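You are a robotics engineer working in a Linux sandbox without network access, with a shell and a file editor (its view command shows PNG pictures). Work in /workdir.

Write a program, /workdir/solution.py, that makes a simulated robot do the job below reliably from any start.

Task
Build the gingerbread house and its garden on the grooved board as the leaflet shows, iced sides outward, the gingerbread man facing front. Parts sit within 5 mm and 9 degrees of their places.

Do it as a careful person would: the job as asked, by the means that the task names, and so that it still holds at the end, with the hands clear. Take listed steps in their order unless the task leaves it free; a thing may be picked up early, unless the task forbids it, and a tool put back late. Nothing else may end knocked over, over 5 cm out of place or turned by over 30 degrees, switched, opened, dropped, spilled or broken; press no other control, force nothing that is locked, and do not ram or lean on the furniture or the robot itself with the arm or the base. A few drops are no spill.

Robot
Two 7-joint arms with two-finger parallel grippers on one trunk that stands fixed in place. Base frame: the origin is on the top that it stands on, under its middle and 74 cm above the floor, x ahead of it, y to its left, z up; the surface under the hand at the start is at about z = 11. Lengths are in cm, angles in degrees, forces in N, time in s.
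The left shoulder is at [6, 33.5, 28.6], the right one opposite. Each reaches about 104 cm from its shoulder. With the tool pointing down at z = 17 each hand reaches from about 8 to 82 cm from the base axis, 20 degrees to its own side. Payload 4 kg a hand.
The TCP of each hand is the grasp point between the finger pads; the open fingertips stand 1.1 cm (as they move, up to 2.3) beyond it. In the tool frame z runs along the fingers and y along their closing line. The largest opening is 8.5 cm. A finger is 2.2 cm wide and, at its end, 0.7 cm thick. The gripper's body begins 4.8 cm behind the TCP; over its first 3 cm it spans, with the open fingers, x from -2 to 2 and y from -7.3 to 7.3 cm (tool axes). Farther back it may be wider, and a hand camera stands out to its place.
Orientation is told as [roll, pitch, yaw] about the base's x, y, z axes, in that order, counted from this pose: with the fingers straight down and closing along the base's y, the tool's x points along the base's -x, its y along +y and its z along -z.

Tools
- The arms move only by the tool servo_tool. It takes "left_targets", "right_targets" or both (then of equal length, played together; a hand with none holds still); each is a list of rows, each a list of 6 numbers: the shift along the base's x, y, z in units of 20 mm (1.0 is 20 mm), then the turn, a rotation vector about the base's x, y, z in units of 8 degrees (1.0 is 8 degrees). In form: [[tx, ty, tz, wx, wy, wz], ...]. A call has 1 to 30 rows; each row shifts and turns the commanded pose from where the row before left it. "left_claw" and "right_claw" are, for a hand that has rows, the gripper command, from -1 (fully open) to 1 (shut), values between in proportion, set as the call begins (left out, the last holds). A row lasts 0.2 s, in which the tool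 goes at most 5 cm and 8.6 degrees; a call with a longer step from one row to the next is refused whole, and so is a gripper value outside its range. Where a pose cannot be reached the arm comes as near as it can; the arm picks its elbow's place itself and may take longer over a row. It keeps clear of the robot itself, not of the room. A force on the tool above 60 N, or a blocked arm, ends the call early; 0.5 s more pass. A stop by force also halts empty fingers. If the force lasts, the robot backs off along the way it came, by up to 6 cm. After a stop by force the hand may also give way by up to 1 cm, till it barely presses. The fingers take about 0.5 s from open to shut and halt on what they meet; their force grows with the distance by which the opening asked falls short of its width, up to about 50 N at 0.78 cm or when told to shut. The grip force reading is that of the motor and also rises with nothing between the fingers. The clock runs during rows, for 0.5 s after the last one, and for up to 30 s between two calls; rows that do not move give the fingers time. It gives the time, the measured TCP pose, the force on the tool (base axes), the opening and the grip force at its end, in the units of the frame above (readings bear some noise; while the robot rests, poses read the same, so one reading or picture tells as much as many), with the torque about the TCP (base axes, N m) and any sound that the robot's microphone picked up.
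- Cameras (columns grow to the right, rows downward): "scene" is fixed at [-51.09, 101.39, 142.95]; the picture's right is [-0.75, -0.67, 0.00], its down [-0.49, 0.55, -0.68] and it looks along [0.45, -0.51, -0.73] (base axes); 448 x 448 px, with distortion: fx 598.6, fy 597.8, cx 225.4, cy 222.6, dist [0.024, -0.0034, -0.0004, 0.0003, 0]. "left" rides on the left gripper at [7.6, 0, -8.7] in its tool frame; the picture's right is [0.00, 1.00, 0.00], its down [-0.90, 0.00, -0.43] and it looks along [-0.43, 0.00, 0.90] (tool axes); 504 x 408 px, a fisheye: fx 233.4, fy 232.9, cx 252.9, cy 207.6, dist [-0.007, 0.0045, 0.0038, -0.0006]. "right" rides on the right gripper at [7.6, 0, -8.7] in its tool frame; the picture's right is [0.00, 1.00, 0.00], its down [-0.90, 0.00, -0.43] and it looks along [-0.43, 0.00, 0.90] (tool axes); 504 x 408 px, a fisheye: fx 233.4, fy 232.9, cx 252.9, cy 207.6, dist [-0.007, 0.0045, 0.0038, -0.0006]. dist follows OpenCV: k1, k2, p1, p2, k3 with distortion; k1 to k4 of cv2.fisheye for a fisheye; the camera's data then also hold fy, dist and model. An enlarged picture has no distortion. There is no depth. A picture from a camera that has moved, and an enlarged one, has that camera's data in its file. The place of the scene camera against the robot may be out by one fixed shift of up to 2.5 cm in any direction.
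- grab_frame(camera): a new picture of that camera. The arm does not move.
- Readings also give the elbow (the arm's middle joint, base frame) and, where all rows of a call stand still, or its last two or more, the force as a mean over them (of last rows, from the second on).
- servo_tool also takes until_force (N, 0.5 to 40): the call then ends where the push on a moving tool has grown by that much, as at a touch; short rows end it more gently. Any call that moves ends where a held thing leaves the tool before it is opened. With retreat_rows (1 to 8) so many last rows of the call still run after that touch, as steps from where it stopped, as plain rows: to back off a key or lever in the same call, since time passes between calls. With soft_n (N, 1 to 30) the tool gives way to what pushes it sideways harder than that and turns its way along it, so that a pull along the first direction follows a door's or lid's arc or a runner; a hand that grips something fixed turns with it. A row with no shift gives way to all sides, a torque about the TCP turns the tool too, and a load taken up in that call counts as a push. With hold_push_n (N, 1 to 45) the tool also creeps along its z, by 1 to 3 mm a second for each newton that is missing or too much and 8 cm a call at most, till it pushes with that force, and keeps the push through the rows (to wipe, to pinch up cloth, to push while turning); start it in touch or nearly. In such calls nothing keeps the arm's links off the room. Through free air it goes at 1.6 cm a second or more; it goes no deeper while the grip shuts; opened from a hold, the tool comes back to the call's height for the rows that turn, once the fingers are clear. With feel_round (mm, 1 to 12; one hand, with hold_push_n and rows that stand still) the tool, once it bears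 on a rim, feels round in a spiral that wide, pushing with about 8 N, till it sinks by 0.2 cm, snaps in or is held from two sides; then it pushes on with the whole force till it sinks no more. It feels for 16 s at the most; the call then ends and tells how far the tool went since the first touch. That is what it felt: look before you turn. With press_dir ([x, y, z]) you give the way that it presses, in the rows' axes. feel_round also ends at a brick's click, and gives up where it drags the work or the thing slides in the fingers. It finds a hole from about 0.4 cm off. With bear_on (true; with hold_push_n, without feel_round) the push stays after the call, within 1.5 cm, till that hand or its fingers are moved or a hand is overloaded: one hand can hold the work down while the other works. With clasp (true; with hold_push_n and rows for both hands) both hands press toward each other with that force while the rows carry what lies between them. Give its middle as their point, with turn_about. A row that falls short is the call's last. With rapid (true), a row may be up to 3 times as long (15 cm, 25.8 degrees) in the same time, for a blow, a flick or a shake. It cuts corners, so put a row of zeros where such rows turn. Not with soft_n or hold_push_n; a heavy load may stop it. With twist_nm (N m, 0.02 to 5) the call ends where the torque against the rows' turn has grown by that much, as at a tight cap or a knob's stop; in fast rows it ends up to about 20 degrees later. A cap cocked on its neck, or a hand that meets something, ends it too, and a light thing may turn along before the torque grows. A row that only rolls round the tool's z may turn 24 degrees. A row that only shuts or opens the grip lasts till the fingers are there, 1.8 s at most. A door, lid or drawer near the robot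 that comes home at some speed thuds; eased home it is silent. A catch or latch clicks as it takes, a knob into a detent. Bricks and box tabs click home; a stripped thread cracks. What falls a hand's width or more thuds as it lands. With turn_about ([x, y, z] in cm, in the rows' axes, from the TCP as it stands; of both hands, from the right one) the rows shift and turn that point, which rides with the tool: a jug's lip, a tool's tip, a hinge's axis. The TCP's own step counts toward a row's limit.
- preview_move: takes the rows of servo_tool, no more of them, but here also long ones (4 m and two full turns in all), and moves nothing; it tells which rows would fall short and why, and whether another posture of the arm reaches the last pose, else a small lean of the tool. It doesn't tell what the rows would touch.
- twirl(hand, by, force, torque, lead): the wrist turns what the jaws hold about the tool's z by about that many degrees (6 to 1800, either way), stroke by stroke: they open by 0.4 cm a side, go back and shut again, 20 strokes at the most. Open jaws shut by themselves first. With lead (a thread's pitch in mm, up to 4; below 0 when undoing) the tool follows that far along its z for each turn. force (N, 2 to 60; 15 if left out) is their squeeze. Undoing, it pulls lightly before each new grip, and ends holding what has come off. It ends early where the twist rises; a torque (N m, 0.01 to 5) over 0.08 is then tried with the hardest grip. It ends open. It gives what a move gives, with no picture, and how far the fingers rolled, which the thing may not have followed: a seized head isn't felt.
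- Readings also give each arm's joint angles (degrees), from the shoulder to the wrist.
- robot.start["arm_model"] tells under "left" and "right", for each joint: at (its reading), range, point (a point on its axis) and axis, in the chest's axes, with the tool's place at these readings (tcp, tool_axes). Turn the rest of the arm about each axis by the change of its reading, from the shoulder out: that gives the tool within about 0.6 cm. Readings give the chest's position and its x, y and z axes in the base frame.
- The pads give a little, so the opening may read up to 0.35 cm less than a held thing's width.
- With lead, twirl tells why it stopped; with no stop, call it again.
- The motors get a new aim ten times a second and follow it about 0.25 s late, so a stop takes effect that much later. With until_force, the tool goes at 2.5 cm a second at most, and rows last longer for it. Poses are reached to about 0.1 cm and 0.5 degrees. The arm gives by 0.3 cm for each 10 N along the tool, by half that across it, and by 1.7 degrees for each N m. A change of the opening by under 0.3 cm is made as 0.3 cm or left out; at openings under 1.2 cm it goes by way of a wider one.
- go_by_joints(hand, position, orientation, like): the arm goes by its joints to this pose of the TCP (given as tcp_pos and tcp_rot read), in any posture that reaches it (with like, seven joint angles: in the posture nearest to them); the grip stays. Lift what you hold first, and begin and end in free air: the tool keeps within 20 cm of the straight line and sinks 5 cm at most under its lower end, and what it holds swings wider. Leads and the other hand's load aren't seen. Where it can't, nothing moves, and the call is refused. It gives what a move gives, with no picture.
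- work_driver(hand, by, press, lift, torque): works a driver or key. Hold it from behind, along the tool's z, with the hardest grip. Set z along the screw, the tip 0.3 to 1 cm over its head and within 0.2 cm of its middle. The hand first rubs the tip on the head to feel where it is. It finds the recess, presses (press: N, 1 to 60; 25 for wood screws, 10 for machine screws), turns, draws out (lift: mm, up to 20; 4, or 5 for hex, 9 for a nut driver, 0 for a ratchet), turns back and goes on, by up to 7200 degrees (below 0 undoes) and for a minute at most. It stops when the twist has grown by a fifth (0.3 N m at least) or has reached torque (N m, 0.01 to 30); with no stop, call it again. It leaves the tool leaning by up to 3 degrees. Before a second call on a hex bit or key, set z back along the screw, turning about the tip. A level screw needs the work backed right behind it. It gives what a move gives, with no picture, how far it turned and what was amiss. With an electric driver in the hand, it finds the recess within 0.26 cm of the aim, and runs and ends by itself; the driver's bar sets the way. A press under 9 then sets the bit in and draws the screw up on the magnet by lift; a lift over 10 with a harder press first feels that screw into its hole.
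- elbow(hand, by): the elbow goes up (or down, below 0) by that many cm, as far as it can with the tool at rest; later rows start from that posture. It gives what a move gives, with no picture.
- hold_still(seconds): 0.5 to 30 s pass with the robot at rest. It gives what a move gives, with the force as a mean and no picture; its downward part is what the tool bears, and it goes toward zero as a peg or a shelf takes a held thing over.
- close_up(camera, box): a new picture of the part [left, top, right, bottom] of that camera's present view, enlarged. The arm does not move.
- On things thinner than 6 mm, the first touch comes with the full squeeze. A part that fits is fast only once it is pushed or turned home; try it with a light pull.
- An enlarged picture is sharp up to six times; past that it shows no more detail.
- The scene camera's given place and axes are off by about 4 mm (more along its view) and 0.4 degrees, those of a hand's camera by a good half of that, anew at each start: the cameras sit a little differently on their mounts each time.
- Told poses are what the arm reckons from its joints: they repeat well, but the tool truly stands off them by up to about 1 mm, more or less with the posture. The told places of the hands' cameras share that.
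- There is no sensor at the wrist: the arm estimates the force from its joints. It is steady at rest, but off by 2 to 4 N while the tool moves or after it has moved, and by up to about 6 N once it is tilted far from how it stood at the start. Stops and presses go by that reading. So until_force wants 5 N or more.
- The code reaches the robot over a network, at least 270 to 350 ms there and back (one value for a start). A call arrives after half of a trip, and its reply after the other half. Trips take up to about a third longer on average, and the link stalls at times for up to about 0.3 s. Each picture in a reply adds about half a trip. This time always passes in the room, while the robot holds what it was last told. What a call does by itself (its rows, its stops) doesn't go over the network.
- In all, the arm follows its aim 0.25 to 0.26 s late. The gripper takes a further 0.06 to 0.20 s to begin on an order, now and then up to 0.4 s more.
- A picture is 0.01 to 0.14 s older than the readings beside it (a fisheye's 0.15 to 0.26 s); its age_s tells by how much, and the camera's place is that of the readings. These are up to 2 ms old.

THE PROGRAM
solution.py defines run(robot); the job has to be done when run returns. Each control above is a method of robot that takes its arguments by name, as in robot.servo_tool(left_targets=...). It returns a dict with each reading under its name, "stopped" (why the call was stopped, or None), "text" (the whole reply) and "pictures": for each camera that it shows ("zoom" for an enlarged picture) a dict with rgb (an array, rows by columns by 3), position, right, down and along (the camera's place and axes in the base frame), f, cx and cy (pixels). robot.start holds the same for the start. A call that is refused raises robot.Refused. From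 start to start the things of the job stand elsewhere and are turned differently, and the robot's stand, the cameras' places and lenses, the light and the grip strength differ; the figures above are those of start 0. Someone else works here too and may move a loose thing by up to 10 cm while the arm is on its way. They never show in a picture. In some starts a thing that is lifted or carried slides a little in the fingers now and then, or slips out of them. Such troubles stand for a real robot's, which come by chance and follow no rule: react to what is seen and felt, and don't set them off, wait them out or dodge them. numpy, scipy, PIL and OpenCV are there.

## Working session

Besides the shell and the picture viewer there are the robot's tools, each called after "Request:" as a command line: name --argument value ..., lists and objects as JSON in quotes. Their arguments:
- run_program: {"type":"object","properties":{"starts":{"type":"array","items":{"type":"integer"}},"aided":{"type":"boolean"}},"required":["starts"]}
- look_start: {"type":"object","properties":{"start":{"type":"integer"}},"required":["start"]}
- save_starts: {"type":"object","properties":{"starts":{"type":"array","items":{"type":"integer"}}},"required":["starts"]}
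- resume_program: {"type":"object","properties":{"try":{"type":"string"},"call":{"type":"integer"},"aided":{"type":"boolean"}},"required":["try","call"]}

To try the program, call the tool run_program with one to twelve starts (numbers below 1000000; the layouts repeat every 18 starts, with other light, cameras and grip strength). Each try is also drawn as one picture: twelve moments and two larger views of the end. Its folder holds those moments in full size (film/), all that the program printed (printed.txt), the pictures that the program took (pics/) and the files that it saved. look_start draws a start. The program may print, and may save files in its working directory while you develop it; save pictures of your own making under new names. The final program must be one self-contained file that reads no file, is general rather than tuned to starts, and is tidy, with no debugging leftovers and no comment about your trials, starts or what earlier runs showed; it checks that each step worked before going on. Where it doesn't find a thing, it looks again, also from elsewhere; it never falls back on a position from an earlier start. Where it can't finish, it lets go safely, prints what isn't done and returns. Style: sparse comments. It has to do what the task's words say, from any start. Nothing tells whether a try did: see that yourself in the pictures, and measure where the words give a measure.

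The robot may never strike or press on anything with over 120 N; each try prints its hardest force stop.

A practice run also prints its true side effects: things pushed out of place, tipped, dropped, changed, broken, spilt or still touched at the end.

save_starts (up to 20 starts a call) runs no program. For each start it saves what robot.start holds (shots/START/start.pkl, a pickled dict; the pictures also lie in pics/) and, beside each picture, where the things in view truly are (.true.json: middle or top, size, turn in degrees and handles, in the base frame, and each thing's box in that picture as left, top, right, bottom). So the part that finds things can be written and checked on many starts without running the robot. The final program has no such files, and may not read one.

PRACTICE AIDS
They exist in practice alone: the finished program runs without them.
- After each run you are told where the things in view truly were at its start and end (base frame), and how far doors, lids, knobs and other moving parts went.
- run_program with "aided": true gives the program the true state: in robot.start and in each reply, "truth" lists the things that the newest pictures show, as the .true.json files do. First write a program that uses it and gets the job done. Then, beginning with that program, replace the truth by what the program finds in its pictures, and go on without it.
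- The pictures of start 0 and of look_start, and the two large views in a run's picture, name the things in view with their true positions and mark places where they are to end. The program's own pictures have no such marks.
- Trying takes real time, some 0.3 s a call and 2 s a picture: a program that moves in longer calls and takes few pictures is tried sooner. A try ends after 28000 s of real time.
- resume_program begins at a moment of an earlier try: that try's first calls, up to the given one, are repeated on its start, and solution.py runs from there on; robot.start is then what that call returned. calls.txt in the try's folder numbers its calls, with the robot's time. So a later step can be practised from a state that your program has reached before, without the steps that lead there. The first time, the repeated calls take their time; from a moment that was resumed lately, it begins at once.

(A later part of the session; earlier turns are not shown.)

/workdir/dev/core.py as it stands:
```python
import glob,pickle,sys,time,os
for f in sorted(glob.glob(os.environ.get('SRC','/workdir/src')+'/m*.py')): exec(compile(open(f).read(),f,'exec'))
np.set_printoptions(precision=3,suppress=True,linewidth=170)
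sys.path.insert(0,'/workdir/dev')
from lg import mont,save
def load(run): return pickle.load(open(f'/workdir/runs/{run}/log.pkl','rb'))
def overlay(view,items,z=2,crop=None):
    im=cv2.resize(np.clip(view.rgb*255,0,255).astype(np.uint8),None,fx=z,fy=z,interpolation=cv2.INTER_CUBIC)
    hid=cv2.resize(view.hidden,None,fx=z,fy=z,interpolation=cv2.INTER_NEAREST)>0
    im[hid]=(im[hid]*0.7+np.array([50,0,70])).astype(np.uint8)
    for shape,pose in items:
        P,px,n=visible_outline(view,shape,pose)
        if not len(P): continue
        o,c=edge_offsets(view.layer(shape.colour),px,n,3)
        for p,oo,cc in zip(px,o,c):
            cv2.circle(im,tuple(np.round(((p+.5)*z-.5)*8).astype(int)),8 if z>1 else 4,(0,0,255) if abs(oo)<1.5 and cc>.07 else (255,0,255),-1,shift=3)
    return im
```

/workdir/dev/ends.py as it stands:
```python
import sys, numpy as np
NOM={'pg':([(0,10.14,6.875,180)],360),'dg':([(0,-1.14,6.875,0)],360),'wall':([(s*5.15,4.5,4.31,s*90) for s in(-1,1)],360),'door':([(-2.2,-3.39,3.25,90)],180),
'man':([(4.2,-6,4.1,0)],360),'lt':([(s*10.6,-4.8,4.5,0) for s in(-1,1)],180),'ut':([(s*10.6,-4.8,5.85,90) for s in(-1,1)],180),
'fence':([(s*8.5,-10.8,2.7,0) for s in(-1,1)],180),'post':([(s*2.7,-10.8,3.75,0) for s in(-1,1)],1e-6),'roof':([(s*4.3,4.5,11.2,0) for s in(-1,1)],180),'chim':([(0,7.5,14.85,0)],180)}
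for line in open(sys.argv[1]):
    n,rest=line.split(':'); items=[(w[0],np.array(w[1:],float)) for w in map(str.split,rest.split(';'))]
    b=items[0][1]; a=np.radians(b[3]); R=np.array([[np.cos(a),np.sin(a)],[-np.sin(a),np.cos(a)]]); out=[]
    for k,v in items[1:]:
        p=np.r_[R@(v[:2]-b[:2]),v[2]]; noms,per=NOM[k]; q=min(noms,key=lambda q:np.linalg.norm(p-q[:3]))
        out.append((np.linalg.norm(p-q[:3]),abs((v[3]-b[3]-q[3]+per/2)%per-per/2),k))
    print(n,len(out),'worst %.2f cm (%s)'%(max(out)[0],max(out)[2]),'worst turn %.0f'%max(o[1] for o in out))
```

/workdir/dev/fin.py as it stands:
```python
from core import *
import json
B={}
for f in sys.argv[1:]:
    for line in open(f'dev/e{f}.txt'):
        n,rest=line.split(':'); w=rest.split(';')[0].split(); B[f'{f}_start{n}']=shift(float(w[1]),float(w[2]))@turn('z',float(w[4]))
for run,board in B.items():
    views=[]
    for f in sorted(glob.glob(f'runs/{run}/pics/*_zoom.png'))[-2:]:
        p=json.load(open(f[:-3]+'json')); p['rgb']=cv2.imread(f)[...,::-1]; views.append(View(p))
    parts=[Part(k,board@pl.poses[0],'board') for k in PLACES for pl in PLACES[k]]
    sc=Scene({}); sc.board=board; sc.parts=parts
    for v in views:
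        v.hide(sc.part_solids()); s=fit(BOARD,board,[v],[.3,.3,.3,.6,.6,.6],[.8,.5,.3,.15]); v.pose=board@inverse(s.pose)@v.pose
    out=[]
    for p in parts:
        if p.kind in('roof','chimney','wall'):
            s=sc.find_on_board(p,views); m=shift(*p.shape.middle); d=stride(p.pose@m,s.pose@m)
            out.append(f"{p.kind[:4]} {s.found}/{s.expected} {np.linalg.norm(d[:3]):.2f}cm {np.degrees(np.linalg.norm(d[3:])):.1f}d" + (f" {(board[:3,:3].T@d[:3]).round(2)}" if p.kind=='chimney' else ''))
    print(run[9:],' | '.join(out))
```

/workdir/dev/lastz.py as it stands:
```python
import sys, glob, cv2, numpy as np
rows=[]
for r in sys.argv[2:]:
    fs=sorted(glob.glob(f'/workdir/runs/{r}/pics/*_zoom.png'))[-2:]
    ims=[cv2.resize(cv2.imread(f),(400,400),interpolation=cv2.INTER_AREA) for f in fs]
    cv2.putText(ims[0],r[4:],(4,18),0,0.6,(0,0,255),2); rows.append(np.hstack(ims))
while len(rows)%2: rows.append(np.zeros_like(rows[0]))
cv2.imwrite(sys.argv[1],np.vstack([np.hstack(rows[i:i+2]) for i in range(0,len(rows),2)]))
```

```bash
cd /workdir; cat > dev/e036.txt <<'E'
120: board 32.5 2.3 0.9 -85.3; dg 31.3 2.2 6.9 -85; pg 42.6 3.1 6.9 95; door 28.9 4.2 3.3 -175; man 26.9 -2.4 4.1 -85; wall 36.6 7.8 4.3 -175; lt 26.8 12.5 4.5 -85; ut 26.9 12.5 5.8 -175; fence 21.0 9.9 2.7 -85; post 21.5 4.1 3.8 0; wall 37.5 -2.4 4.3 5; lt 28.6 -8.7 4.5 -85; ut 28.6 -8.7 5.8 -175; fence 22.5 -7.1 2.7 -85; post 21.9 -1.3 3.8 0; roof 36.6 6.9 11.2 -85
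121: board 28.7 -3.5 0.9 -91; dg 27.5 -3.5 6.9 -91; pg 38.9 -3.7 6.9 89; door 25.3 -1.2 3.3 179; man 22.6 -7.5 4.1 -91; wall 33.4 1.6 4.3 179; lt 24.1 7.3 4.5 -91; ut 24.1 7.2 5.8 -1; fence 18.1 5.3 2.7 -92; post 18.0 -0.5 3.8 0; lt 23.7 -13.9 4.5 -91; ut 23.7 -13.9 5.8 -1; fence 17.7 -11.8 2.7 -91; post 17.9 -6.0 3.8 0; roof 33.2 -7.9 11.2 -91; roof 33.4 0.7 11.2 -91
122: board 21.2 -4.8 0.9 -88; dg 20.1 -4.9 6.9 -88; pg 31.4 -4.5 6.9 92; door 17.7 -2.7 3.3 -178; man 15.3 -9.2 4.1 -88; wall 25.9 -9.8 4.3 2; lt 16.0 5.6 4.5 -88; ut 16.8 -15.5 5.8 2; fence 10.1 3.3 2.7 92; post 10.3 -2.5 3.8 0; lt 16.8 -15.6 4.5 -88; ut 16.0 5.6 5.8 -178; fence 10.7 -13.7 2.7 -88; post 10.5 -7.9 3.8 0; roof 25.7 -0.4 11.2 92; roof 25.8 -9.0 11.2 -88
123: board 33.3 16.3 0.9 -93; dg 32.1 16.3 6.9 -93; pg 43.4 15.7 6.9 87; door 29.9 18.6 3.3 177; man 27.0 12.3 4.1 -93; wall 38.1 21.2 4.3 177; lt 29.0 27.1 4.5 87; ut 29.0 27.1 5.8 177; fence 22.9 25.3 2.7 87; post 22.6 19.5 3.8 0; wall 37.5 10.9 4.3 -3; lt 27.9 5.9 4.5 -94; ut 27.9 6.0 5.8 177; fence 22.1 8.3 2.7 -93; post 22.3 14.1 3.8 0; roof 38.0 20.3 11.2 87
124: board 37.9 -9.7 0.9 -91; dg 36.7 -9.7 6.9 -91; pg 48.1 -9.9 6.9 89; door 34.5 -7.5 3.3 179; man 31.8 -13.8 4.1 -91; wall 42.5 -4.7 4.3 179; lt 33.3 0.9 4.5 -91; ut 33.3 1.0 5.8 -1; fence 27.2 -1.0 2.7 -91; post 27.1 -6.9 3.8 0; wall 42.4 -14.9 4.3 -1; lt 32.9 -20.3 4.5 -91; ut 32.9 -20.3 5.8 0; fence 26.9 -18.1 2.7 89; post 27.0 -12.3 3.8 0; roof 42.4 -5.5 11.2 -91
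125: board 32.3 5.1 0.9 -95.6; dg 31.2 5.2 6.9 -96; pg 42.4 4.1 6.9 85; door 29.1 7.6 3.3 174; man 25.9 1.6 4.1 -96; wall 37.3 9.8 4.3 175; lt 28.5 16.1 4.5 -96; ut 28.6 16.1 5.8 174; fence 22.3 14.7 2.7 85; post 21.8 8.9 3.8 0; wall 36.4 -0.4 4.3 -6; lt 26.5 -4.9 4.5 -96; ut 26.5 -4.9 5.8 174; fence 20.8 -2.3 2.7 -96; post 21.3 3.4 3.8 0; roof 37.2 9.0 11.2 -95
7026: board 25.0 -0.6 0.9 -90; dg 23.8 -0.6 6.9 -90; pg 35.2 -0.6 6.9 90; door 21.6 1.7 3.3 180; man 19.0 -4.7 4.1 -90; wall 29.5 4.6 4.3 -180; lt 20.2 10.0 4.5 -90; ut 20.2 -11.2 5.8 0; fence 14.2 -9.1 2.7 90; post 14.2 2.1 3.8 0; wall 29.6 -5.7 4.3 0; lt 20.2 -11.2 4.5 -90; ut 20.1 10.0 5.8 179; fence 14.2 8.0 2.7 90; post 14.2 -3.3 3.8 0; roof 29.3 3.7 11.2 90
80017: board 21.3 -6.1 0.9 -89; dg 20.1 -6.2 6.9 -89; pg 31.5 -5.9 6.9 91; door 17.8 -4.0 3.3 -179; man 15.4 -10.5 4.1 -89; wall 26.0 -11.2 4.3 1; lt 16.2 4.4 4.5 -89; ut 16.2 4.4 5.8 -179; fence 10.3 2.1 2.7 91; post 10.4 -3.6 3.8 0; lt 16.7 -16.8 4.5 -89; ut 16.7 -16.9 5.8 -179; fence 10.7 -14.9 2.7 -89; post 10.6 -9.1 3.8 0; roof 25.9 -10.3 11.2 -89; roof 25.7 -1.7 11.2 91
900014: board 21.2 -4.8 0.9 -88; dg 20.0 -4.9 6.9 -88; pg 31.4 -4.5 6.9 92; door 17.7 -2.8 3.3 -178; man 15.3 -9.2 4.1 -88; wall 25.9 -9.8 4.3 2; lt 16.0 5.6 4.5 -88; ut 16.8 -15.6 5.8 2; fence 10.1 3.3 2.7 92; post 10.3 -2.5 3.8 0; lt 16.8 -15.6 4.5 -88; ut 16.0 5.7 5.8 -178; fence 10.7 -13.7 2.7 -88; post 10.5 -7.9 3.8 0; roof 25.4 -0.4 11.2 -88; roof 25.8 -9.0 11.2 -88
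10808: board 33.7 8.8 0.9 -90; dg 32.5 8.8 6.9 -90; pg 43.8 8.8 6.9 90; door 30.2 11.0 3.3 -179; man 27.7 4.6 4.1 -90; wall 38.2 14.0 4.3 -180; lt 28.8 19.4 4.5 -90; ut 28.7 19.5 5.8 -180; fence 22.8 17.3 2.7 90; post 22.8 11.5 3.8 0; wall 38.3 3.7 4.3 0; lt 28.9 -1.8 4.5 -89; ut 28.9 -1.8 5.8 -179; fence 22.9 0.2 2.7 -90; post 22.9 6.1 3.8 0; roof 38.1 13.1 11.2 -90
55027: board 33.5 22.0 0.9 -91.6; dg 32.3 22.0 6.9 -91; pg 43.6 21.7 6.9 89; door 30.2 24.3 3.3 179; man 27.4 18.0 4.1 -91; lt 29.0 32.7 4.5 -92; ut 28.9 32.8 5.8 178; fence 22.9 30.8 2.7 -92; post 22.8 25.0 3.8 0; wall 37.9 16.8 4.3 -2; lt 28.4 11.6 4.5 -92; ut 28.3 11.6 5.8 178; fence 22.5 13.8 2.7 -92; post 22.6 19.6 3.8 0; roof 38.1 26.2 11.2 -92; roof 37.8 17.6 11.2 -92
333339: board 33.3 16.3 0.9 -93; dg 32.1 16.3 6.9 -93; pg 43.4 15.7 6.9 87; door 29.9 18.6 3.3 177; man 27.0 12.3 4.1 -93; lt 29.0 27.1 4.5 87; ut 29.0 27.1 5.8 177; fence 22.9 25.3 2.7 87; post 22.6 19.5 3.8 0; wall 37.5 10.9 4.3 -3; lt 28.0 5.9 4.5 -93; ut 28.0 5.9 5.8 177; fence 22.0 8.3 2.7 -93; post 22.3 14.1 3.8 0; roof 37.9 20.3 11.2 87; roof 37.6 11.7 11.2 87
E
python3 dev/ends.py dev/e036.txt; python3 dev/fin.py 036 | sed 's/wall 0\/0 0.00cm 0.0d | //g'; python3 dev/lastz.py dev/a.png $(ls runs | grep ^036); grep "elbow" runs/036_*/calls.txt
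```

```text
120 15 worst 0.11 cm (wall) worst turn 0
121 15 worst 0.13 cm (post) worst turn 1
122 15 worst 0.16 cm (roof) worst turn 0
123 15 worst 0.16 cm (door) worst turn 1
124 15 worst 0.12 cm (post) worst turn 1
125 15 worst 0.14 cm (wall) worst turn 1
7026 15 worst 0.20 cm (roof) worst turn 1
80017 15 worst 0.13 cm (post) worst turn 0
900014 15 worst 0.16 cm (roof) worst turn 0
10808 15 worst 0.23 cm (ut) worst turn 1
55027 15 worst 0.13 cm (ut) worst turn 1
333339 15 worst 0.16 cm (door) worst turn 0
120 roof 157/179 0.11cm 1.4d | roof 155/165 0.15cm 1.3d | chim 56/60 0.22cm 1.8d [-0.07  0.02 -0.21]
121 roof 174/184 0.22cm 1.7d | roof 137/149 0.16cm 1.3d | chim 57/60 0.23cm 2.9d [ 0.1 -0.  -0.2]
122 roof 182/187 0.21cm 1.0d | roof 162/176 0.11cm 1.5d | chim 49/60 0.31cm 2.0d [-0.05 -0.26 -0.17]
123 roof 163/168 0.20cm 1.6d | roof 149/165 0.13cm 1.6d | chim 57/60 0.21cm 2.6d [-0.07 -0.05 -0.19]
124 roof 173/184 0.17cm 1.4d | roof 129/176 0.18cm 1.4d | chim 57/60 0.25cm 2.3d [ 0.08 -0.09 -0.22]
125 roof 168/185 0.17cm 1.6d | roof 127/174 0.13cm 1.5d | chim 58/60 0.25cm 2.7d [ 0.1  -0.05 -0.22]
7026 roof 174/186 0.30cm 1.5d | roof 136/164 0.17cm 1.9d | chim 58/60 0.23cm 2.3d [-0.09 -0.02 -0.21]
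80017 roof 160/172 0.12cm 1.5d | roof 143/164 0.15cm 1.3d | chim 56/60 0.30cm 2.2d [ 0.07 -0.23 -0.18]
900014 roof 171/184 0.13cm 1.1d | roof 169/181 0.14cm 1.6d | chim 57/60 0.29cm 2.3d [-0.06 -0.22 -0.18]
10808 roof 161/169 0.24cm 1.6d | roof 147/167 0.17cm 1.4d | chim 50/60 0.20cm 2.0d [-0.03 -0.   -0.2 ]
55027 roof 157/162 0.14cm 1.4d | roof 146/164 0.18cm 1.5d | chim 57/60 0.23cm 2.1d [-0.06 -0.02 -0.22]
333339 roof 163/168 0.19cm 1.6d | roof 143/161 0.14cm 1.5d | chim 56/60 0.22cm 2.5d [-0.06  0.02 -0.21]
runs/036_start10808/calls.txt:186 308.2 s elbow
runs/036_start10808/calls.txt:194 322.7 s elbow
runs/036_start10808/calls.txt:202 337.2 s elbow
runs/036_start10808/calls.txt:210 351.7 s elbow
runs/036_start333339/calls.txt:448 742.3 s elbow
runs/036_start7026/calls.txt:420 736.1 s elbow
```

View /workdir/dev/a.png

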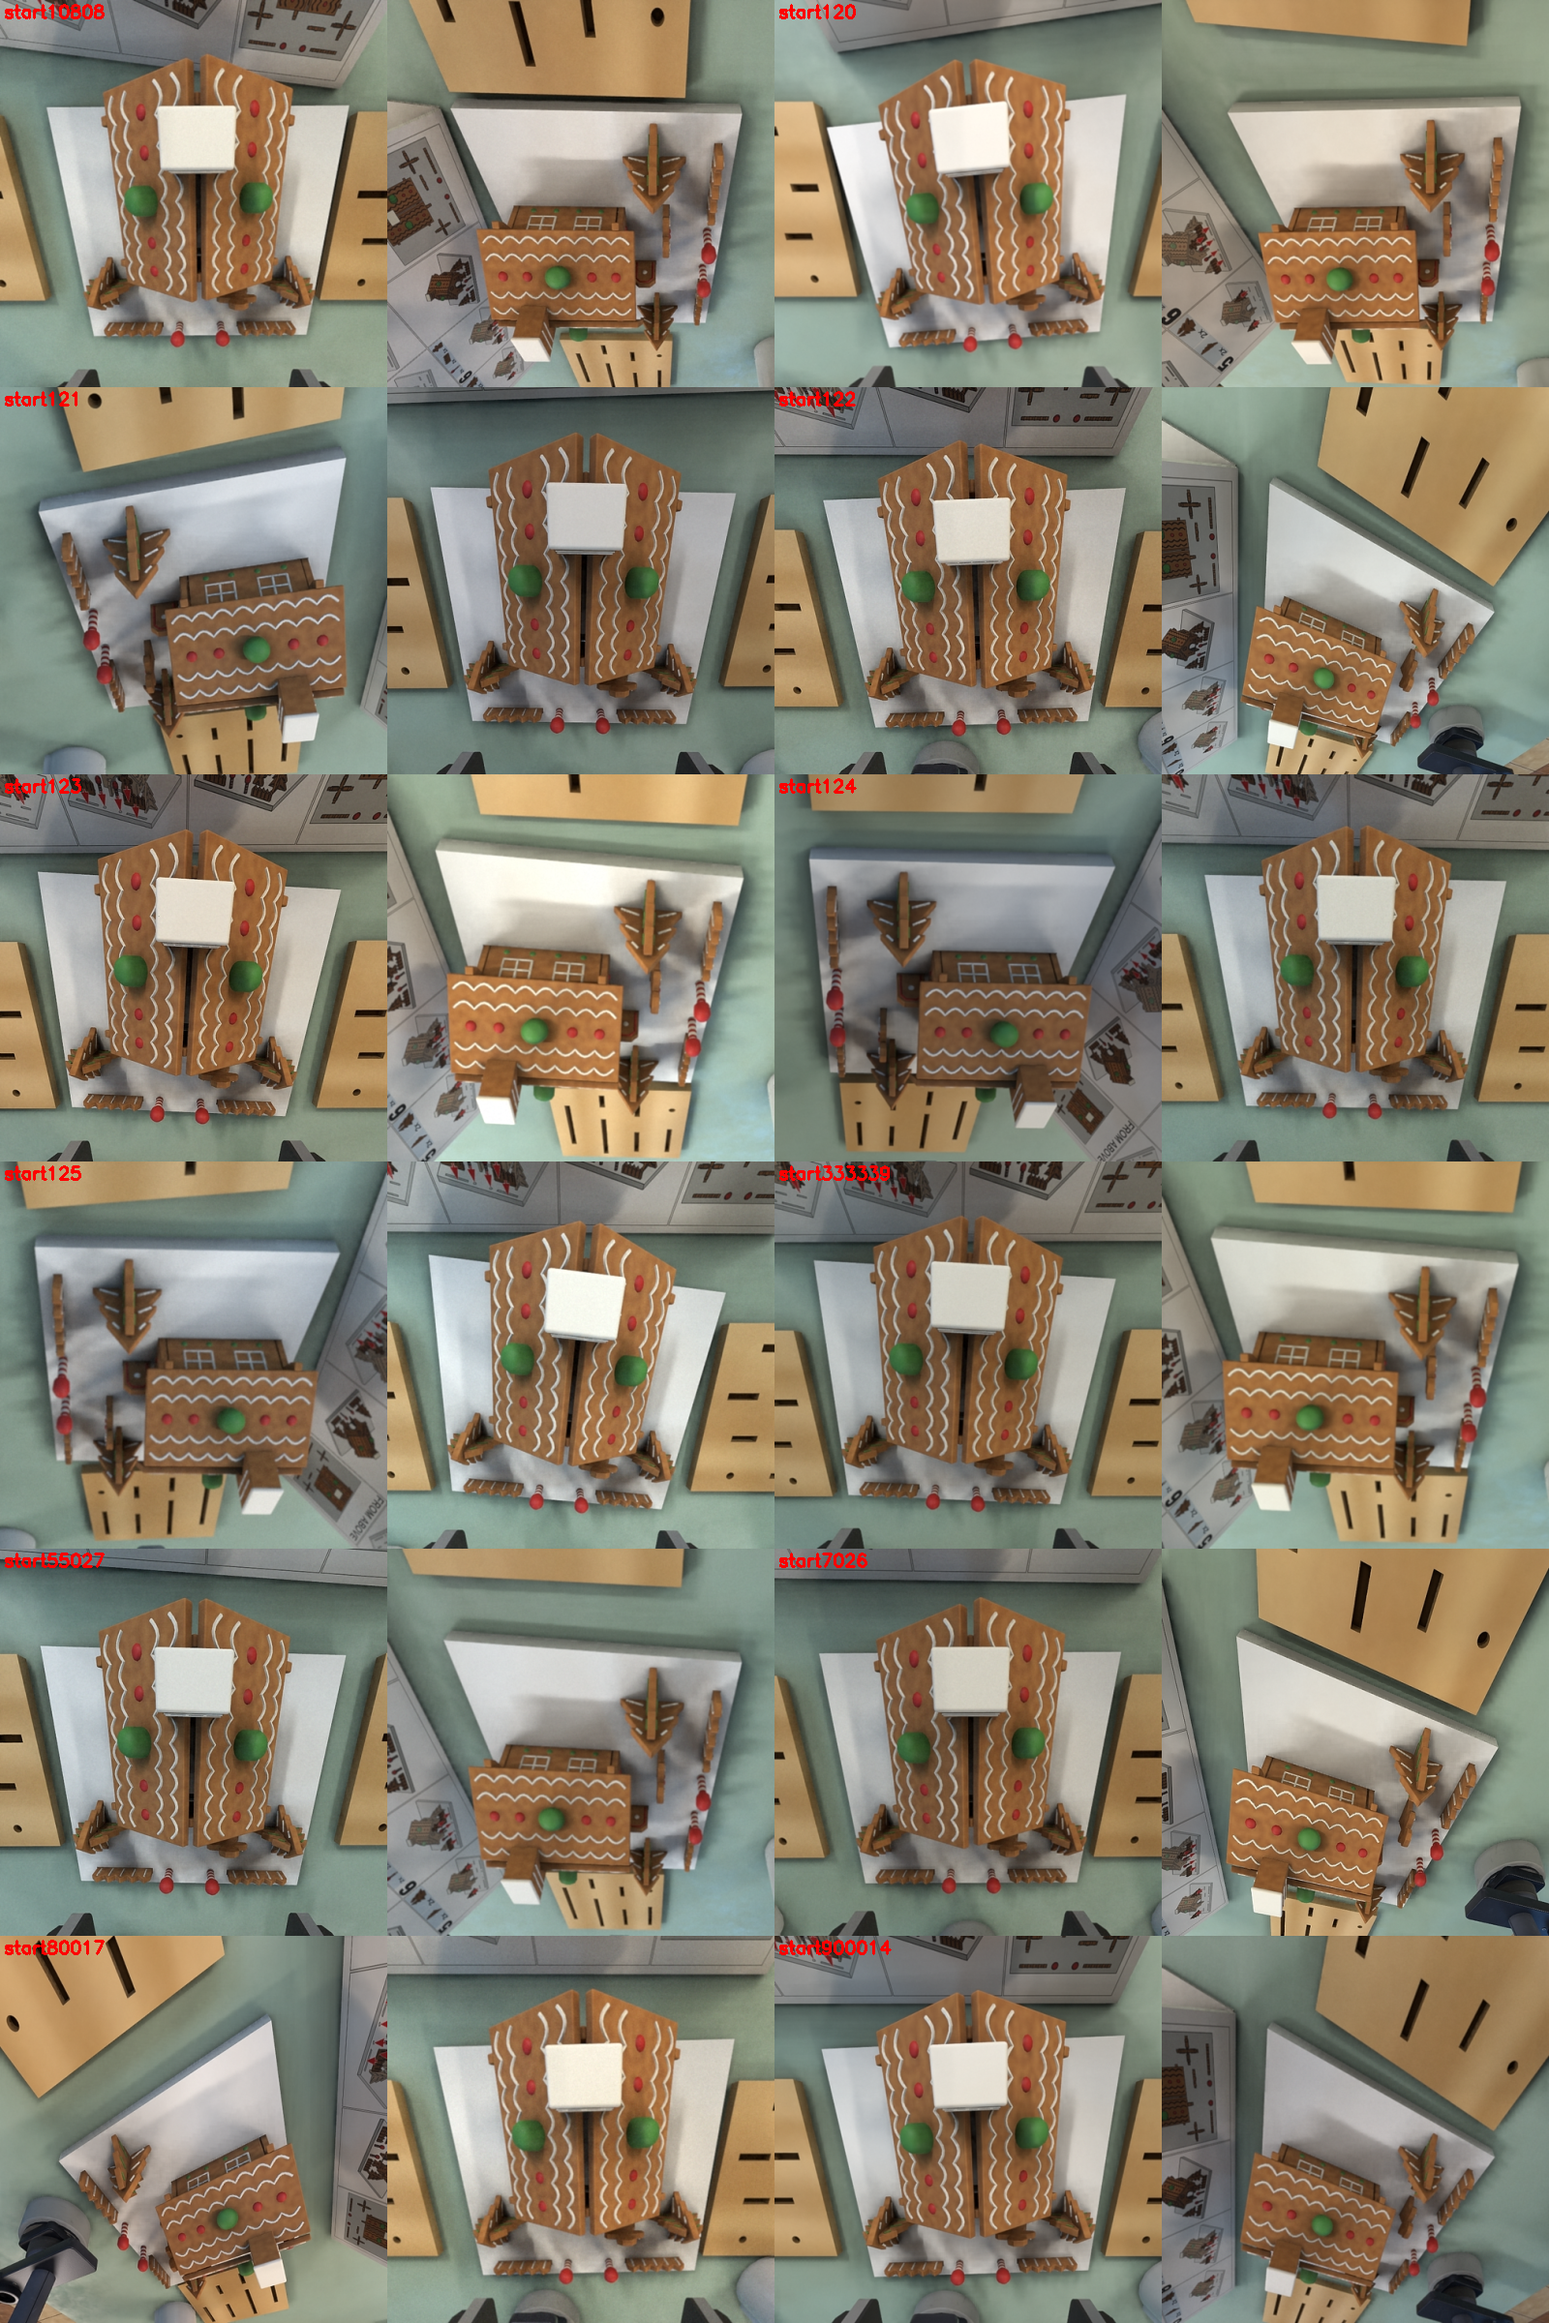

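```bash
cd /workdir && cmp solution.py dev/clean035.py && echo same && wc -l solution.py && python3 -m py_compile solution.py && echo compiles; ls; ls -d */ ; cat dev/cp.py
```

```text
same
1836 solution.py
compiles
__pycache__
dev
pics
runs
shots
solution.py
src
start0
__pycache__/
dev/
pics/
runs/
shots/
src/
start0/
import sys,os,json,cv2,numpy as np
sys.path.insert(0,'/workdir/dev')
def pics(run):
    d=f'/workdir/runs/{run}'
    files=sorted((f for f in os.listdir(d+'/pics') if f.endswith('png') and not f.startswith('000')),key=lambda f:int(f.split('_')[0]))
    calls=[int(l.split()[0]) for l in open(d+'/calls.txt') if l.split()[-1] in('grab_frame','close_up')]
    assert len(calls)==len(files),(len(calls),len(files))
    return {c:f'{d}/pics/{f}' for c,f in zip(calls,files)}
def pic(f):
    p=json.load(open(f[:-3]+'json')); p['rgb']=cv2.imread(f)[...,::-1]; return p
if __name__=='__main__':
    P=pics(sys.argv[1]); t=[]
    for c in map(int,sys.argv[2:]):
        im=cv2.imread(P[c]); im=cv2.resize(im,(400,400*im.shape[0]//im.shape[1]),interpolation=cv2.INTER_AREA); im=np.pad(im,((0,400-im.shape[0]),(0,0),(0,0)))
        cv2.putText(im,str(c),(4,18),0,.6,(0,0,255),2); t.append(im)
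    while len(t)%4: t.append(np.zeros_like(t[0]))
    cv2.imwrite('/workdir/dev/a.png',np.vstack([np.hstack(t[i:i+4]) for i in range(0,len(t),4)]))
```

```bash
cd /workdir && ls -d runs/* tries/* 2>/dev/null | tail -30; grep -n "open(\|np.load\|pickle\|truth" solution.py
```

```text
runs/034_start2
runs/034_start3
runs/034_start4
runs/034_start5
runs/034_start8
runs/034_start9
runs/035_start108
runs/035_start109
runs/035_start110
runs/035_start111
runs/035_start112
runs/035_start113
runs/035_start114
runs/035_start115
runs/035_start116
runs/035_start117
runs/035_start118
runs/035_start119
runs/036_start10808
runs/036_start120
runs/036_start121
runs/036_start122
runs/036_start123
runs/036_start124
runs/036_start125
runs/036_start333339
runs/036_start55027
runs/036_start7026
runs/036_start80017
runs/036_start900014
```

```bash
cd /workdir && for s in 333339 7026; do echo == $s; cat runs/036_start$s/printed.txt | tail -8; done; sed -n 436,470p runs/036_start333339/calls.txt; echo; sed -n 408,440p runs/036_start7026/calls.txt
```

```text
== 333339
The house and its garden are built.
== 7026
The house and its garden are built.
436 726.0 s close_up
437 726.5 s close_up
438 731.6 s servo_tool
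439 731.9 s grab_frame
440 732.5 s close_up
441 733.9 s servo_tool
442 735.5 s servo_tool
443 736.7 s servo_tool
444 738.1 s servo_tool
445 738.4 s grab_frame
446 738.9 s close_up
447 741.2 s servo_tool
448 742.3 s elbow
449 746.2 s servo_tool
450 746.5 s grab_frame
451 747.0 s close_up
452 752.0 s servo_tool
453 752.3 s grab_frame
454 752.8 s close_up
455 754.3 s servo_tool
456 756.0 s servo_tool
457 757.2 s servo_tool
458 758.4 s servo_tool
459 758.7 s grab_frame
460 759.2 s close_up
461 760.6 s servo_tool
462 762.0 s servo_tool
463 763.9 s servo_tool
464 764.2 s grab_frame
465 764.7 s close_up
466 768.5 s servo_tool
467 768.9 s close_up
468 769.4 s close_up
469 771.5 s servo_tool
470 776.4 s go_by_joints

408 712.2 s close_up
409 712.7 s close_up
410 718.3 s servo_tool
411 718.6 s grab_frame
412 719.1 s close_up
413 721.5 s servo_tool
414 723.3 s servo_tool
415 724.7 s servo_tool
416 729.8 s servo_tool
417 731.2 s servo_tool
418 733.0 s servo_tool
419 734.7 s servo_tool
420 736.1 s elbow
421 740.7 s servo_tool
422 741.0 s grab_frame
423 741.5 s close_up
424 747.2 s servo_tool
425 747.6 s grab_frame
426 748.1 s close_up
427 750.3 s servo_tool
428 751.9 s servo_tool
429 753.3 s servo_tool
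430 758.4 s servo_tool
431 759.8 s servo_tool
432 762.9 s servo_tool
433 763.2 s grab_frame
434 763.7 s close_up
435 765.0 s servo_tool
436 766.5 s servo_tool
437 768.4 s servo_tool
438 772.7 s servo_tool
439 773.0 s close_up
440 773.5 s close_up
```

```bash
cd /workdir && python3 dev/cp.py 036_start333339 436 437 439 440 445 446 450 451 453 454 459 460 464 465 467 468 && cp dev/a.png dev/a1.png && python3 dev/cp.py 036_start7026 408 409 411 412 422 423 425 426 433 434 439 440 && cp dev/a.png dev/a2.png; grep -n "elbow(" solution.py
```

```text
(no output)
```

View /workdir/dev/a1.png

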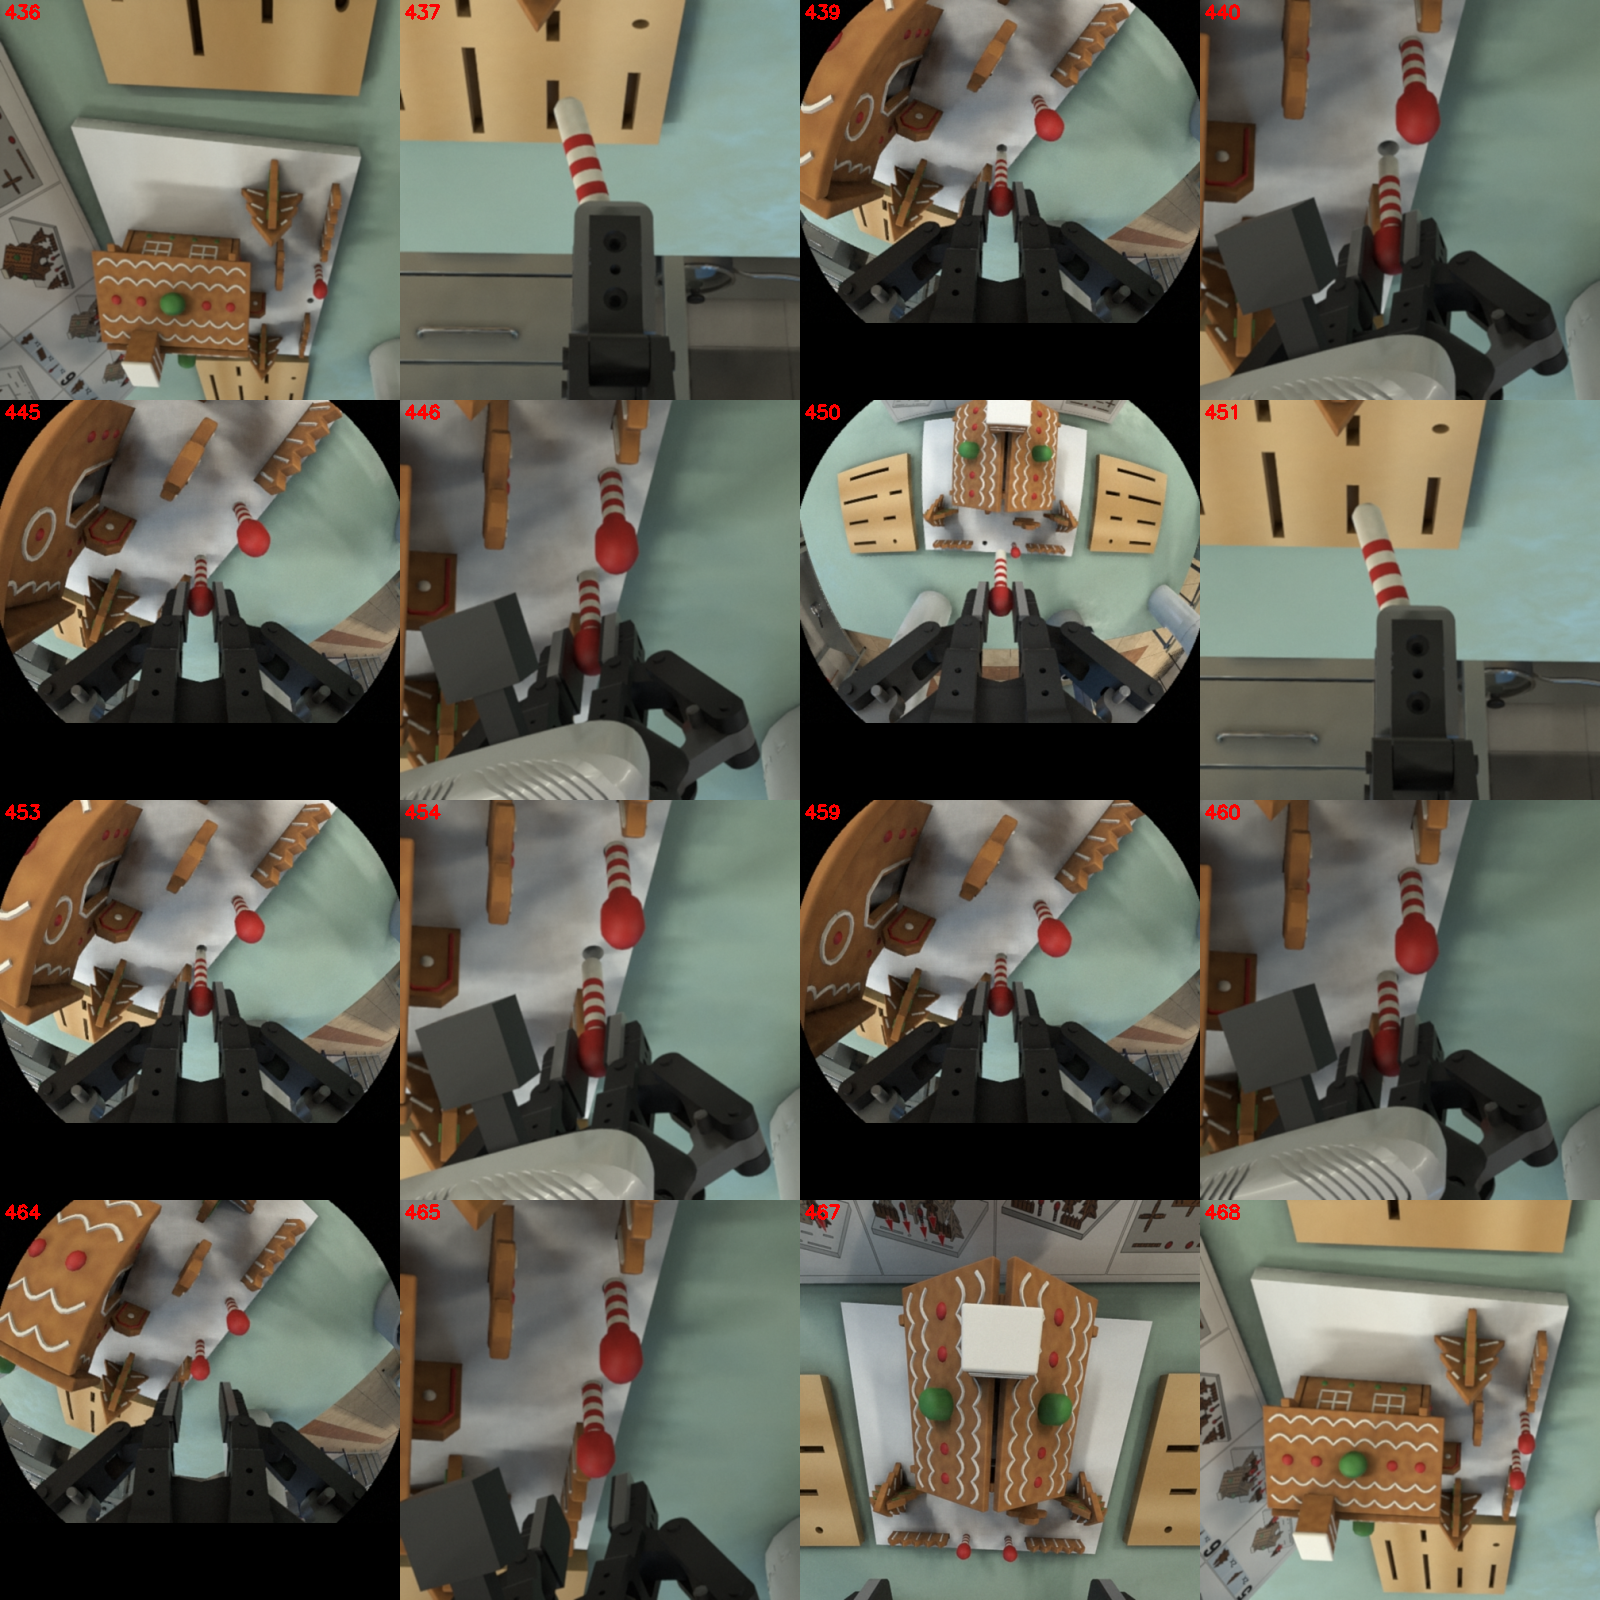

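View /workdir/dev/a2.png

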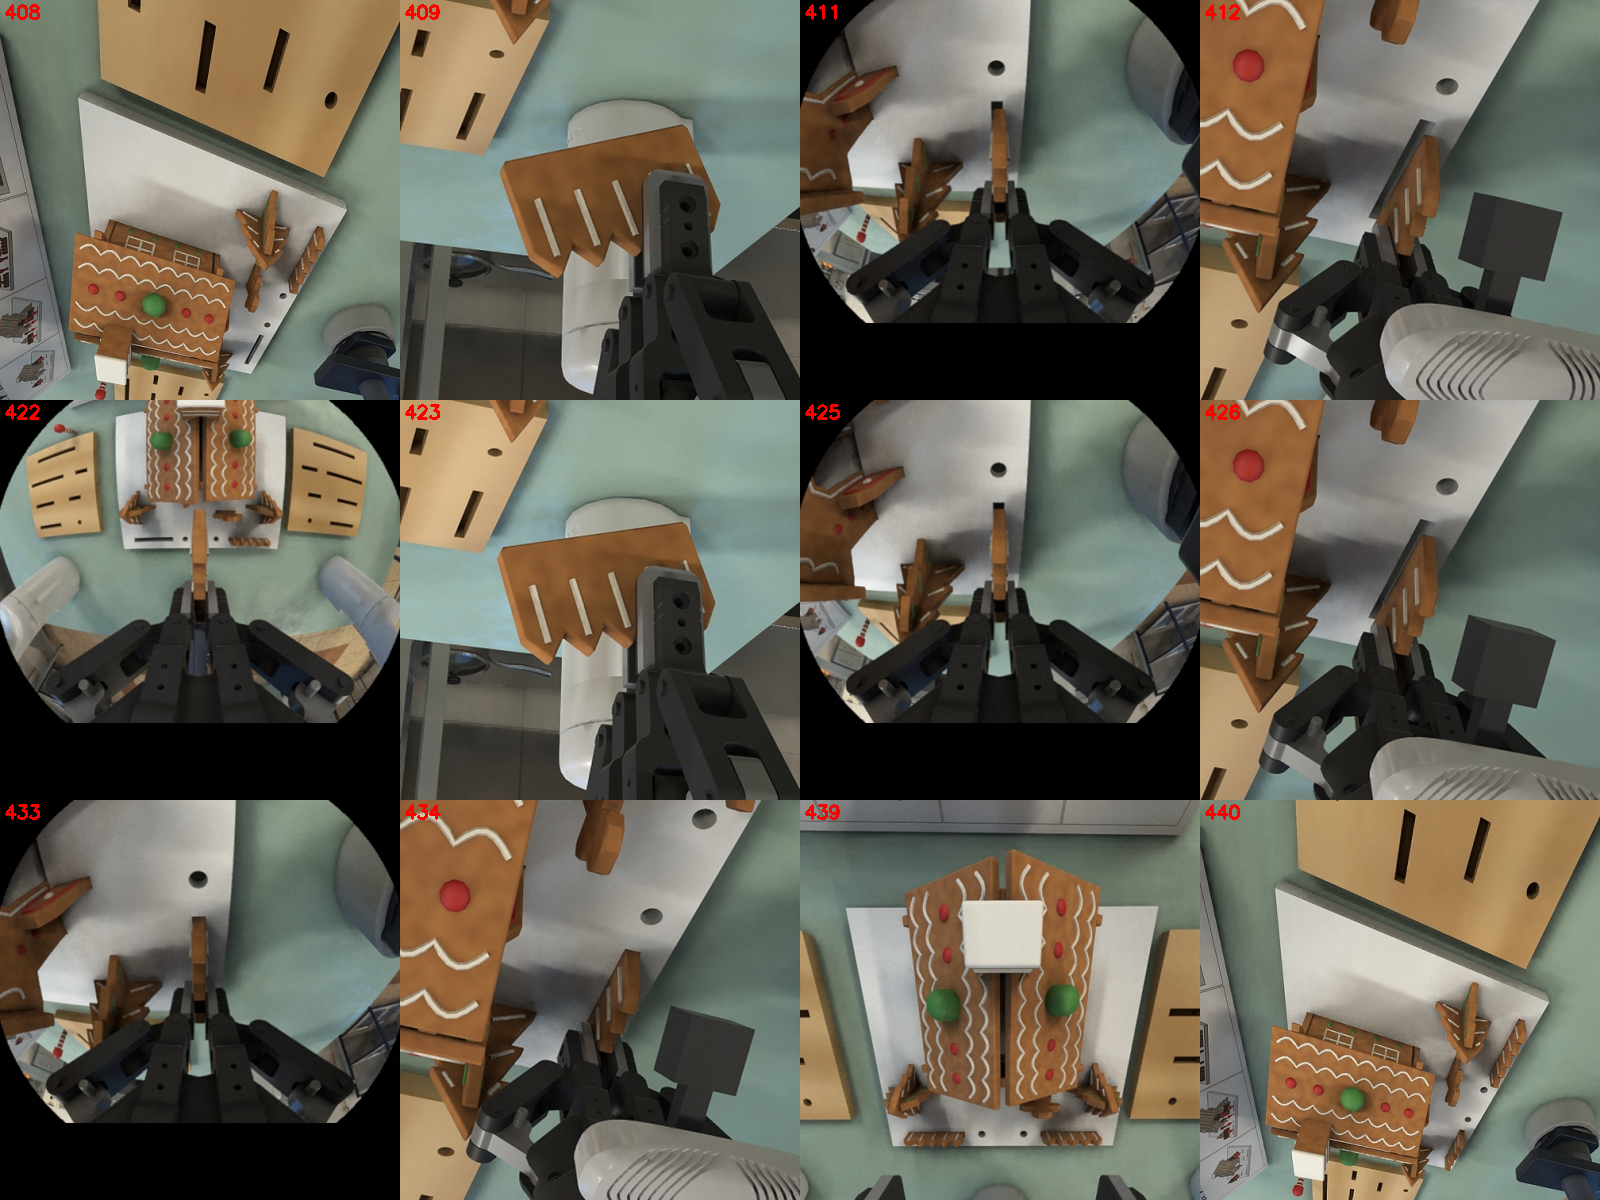

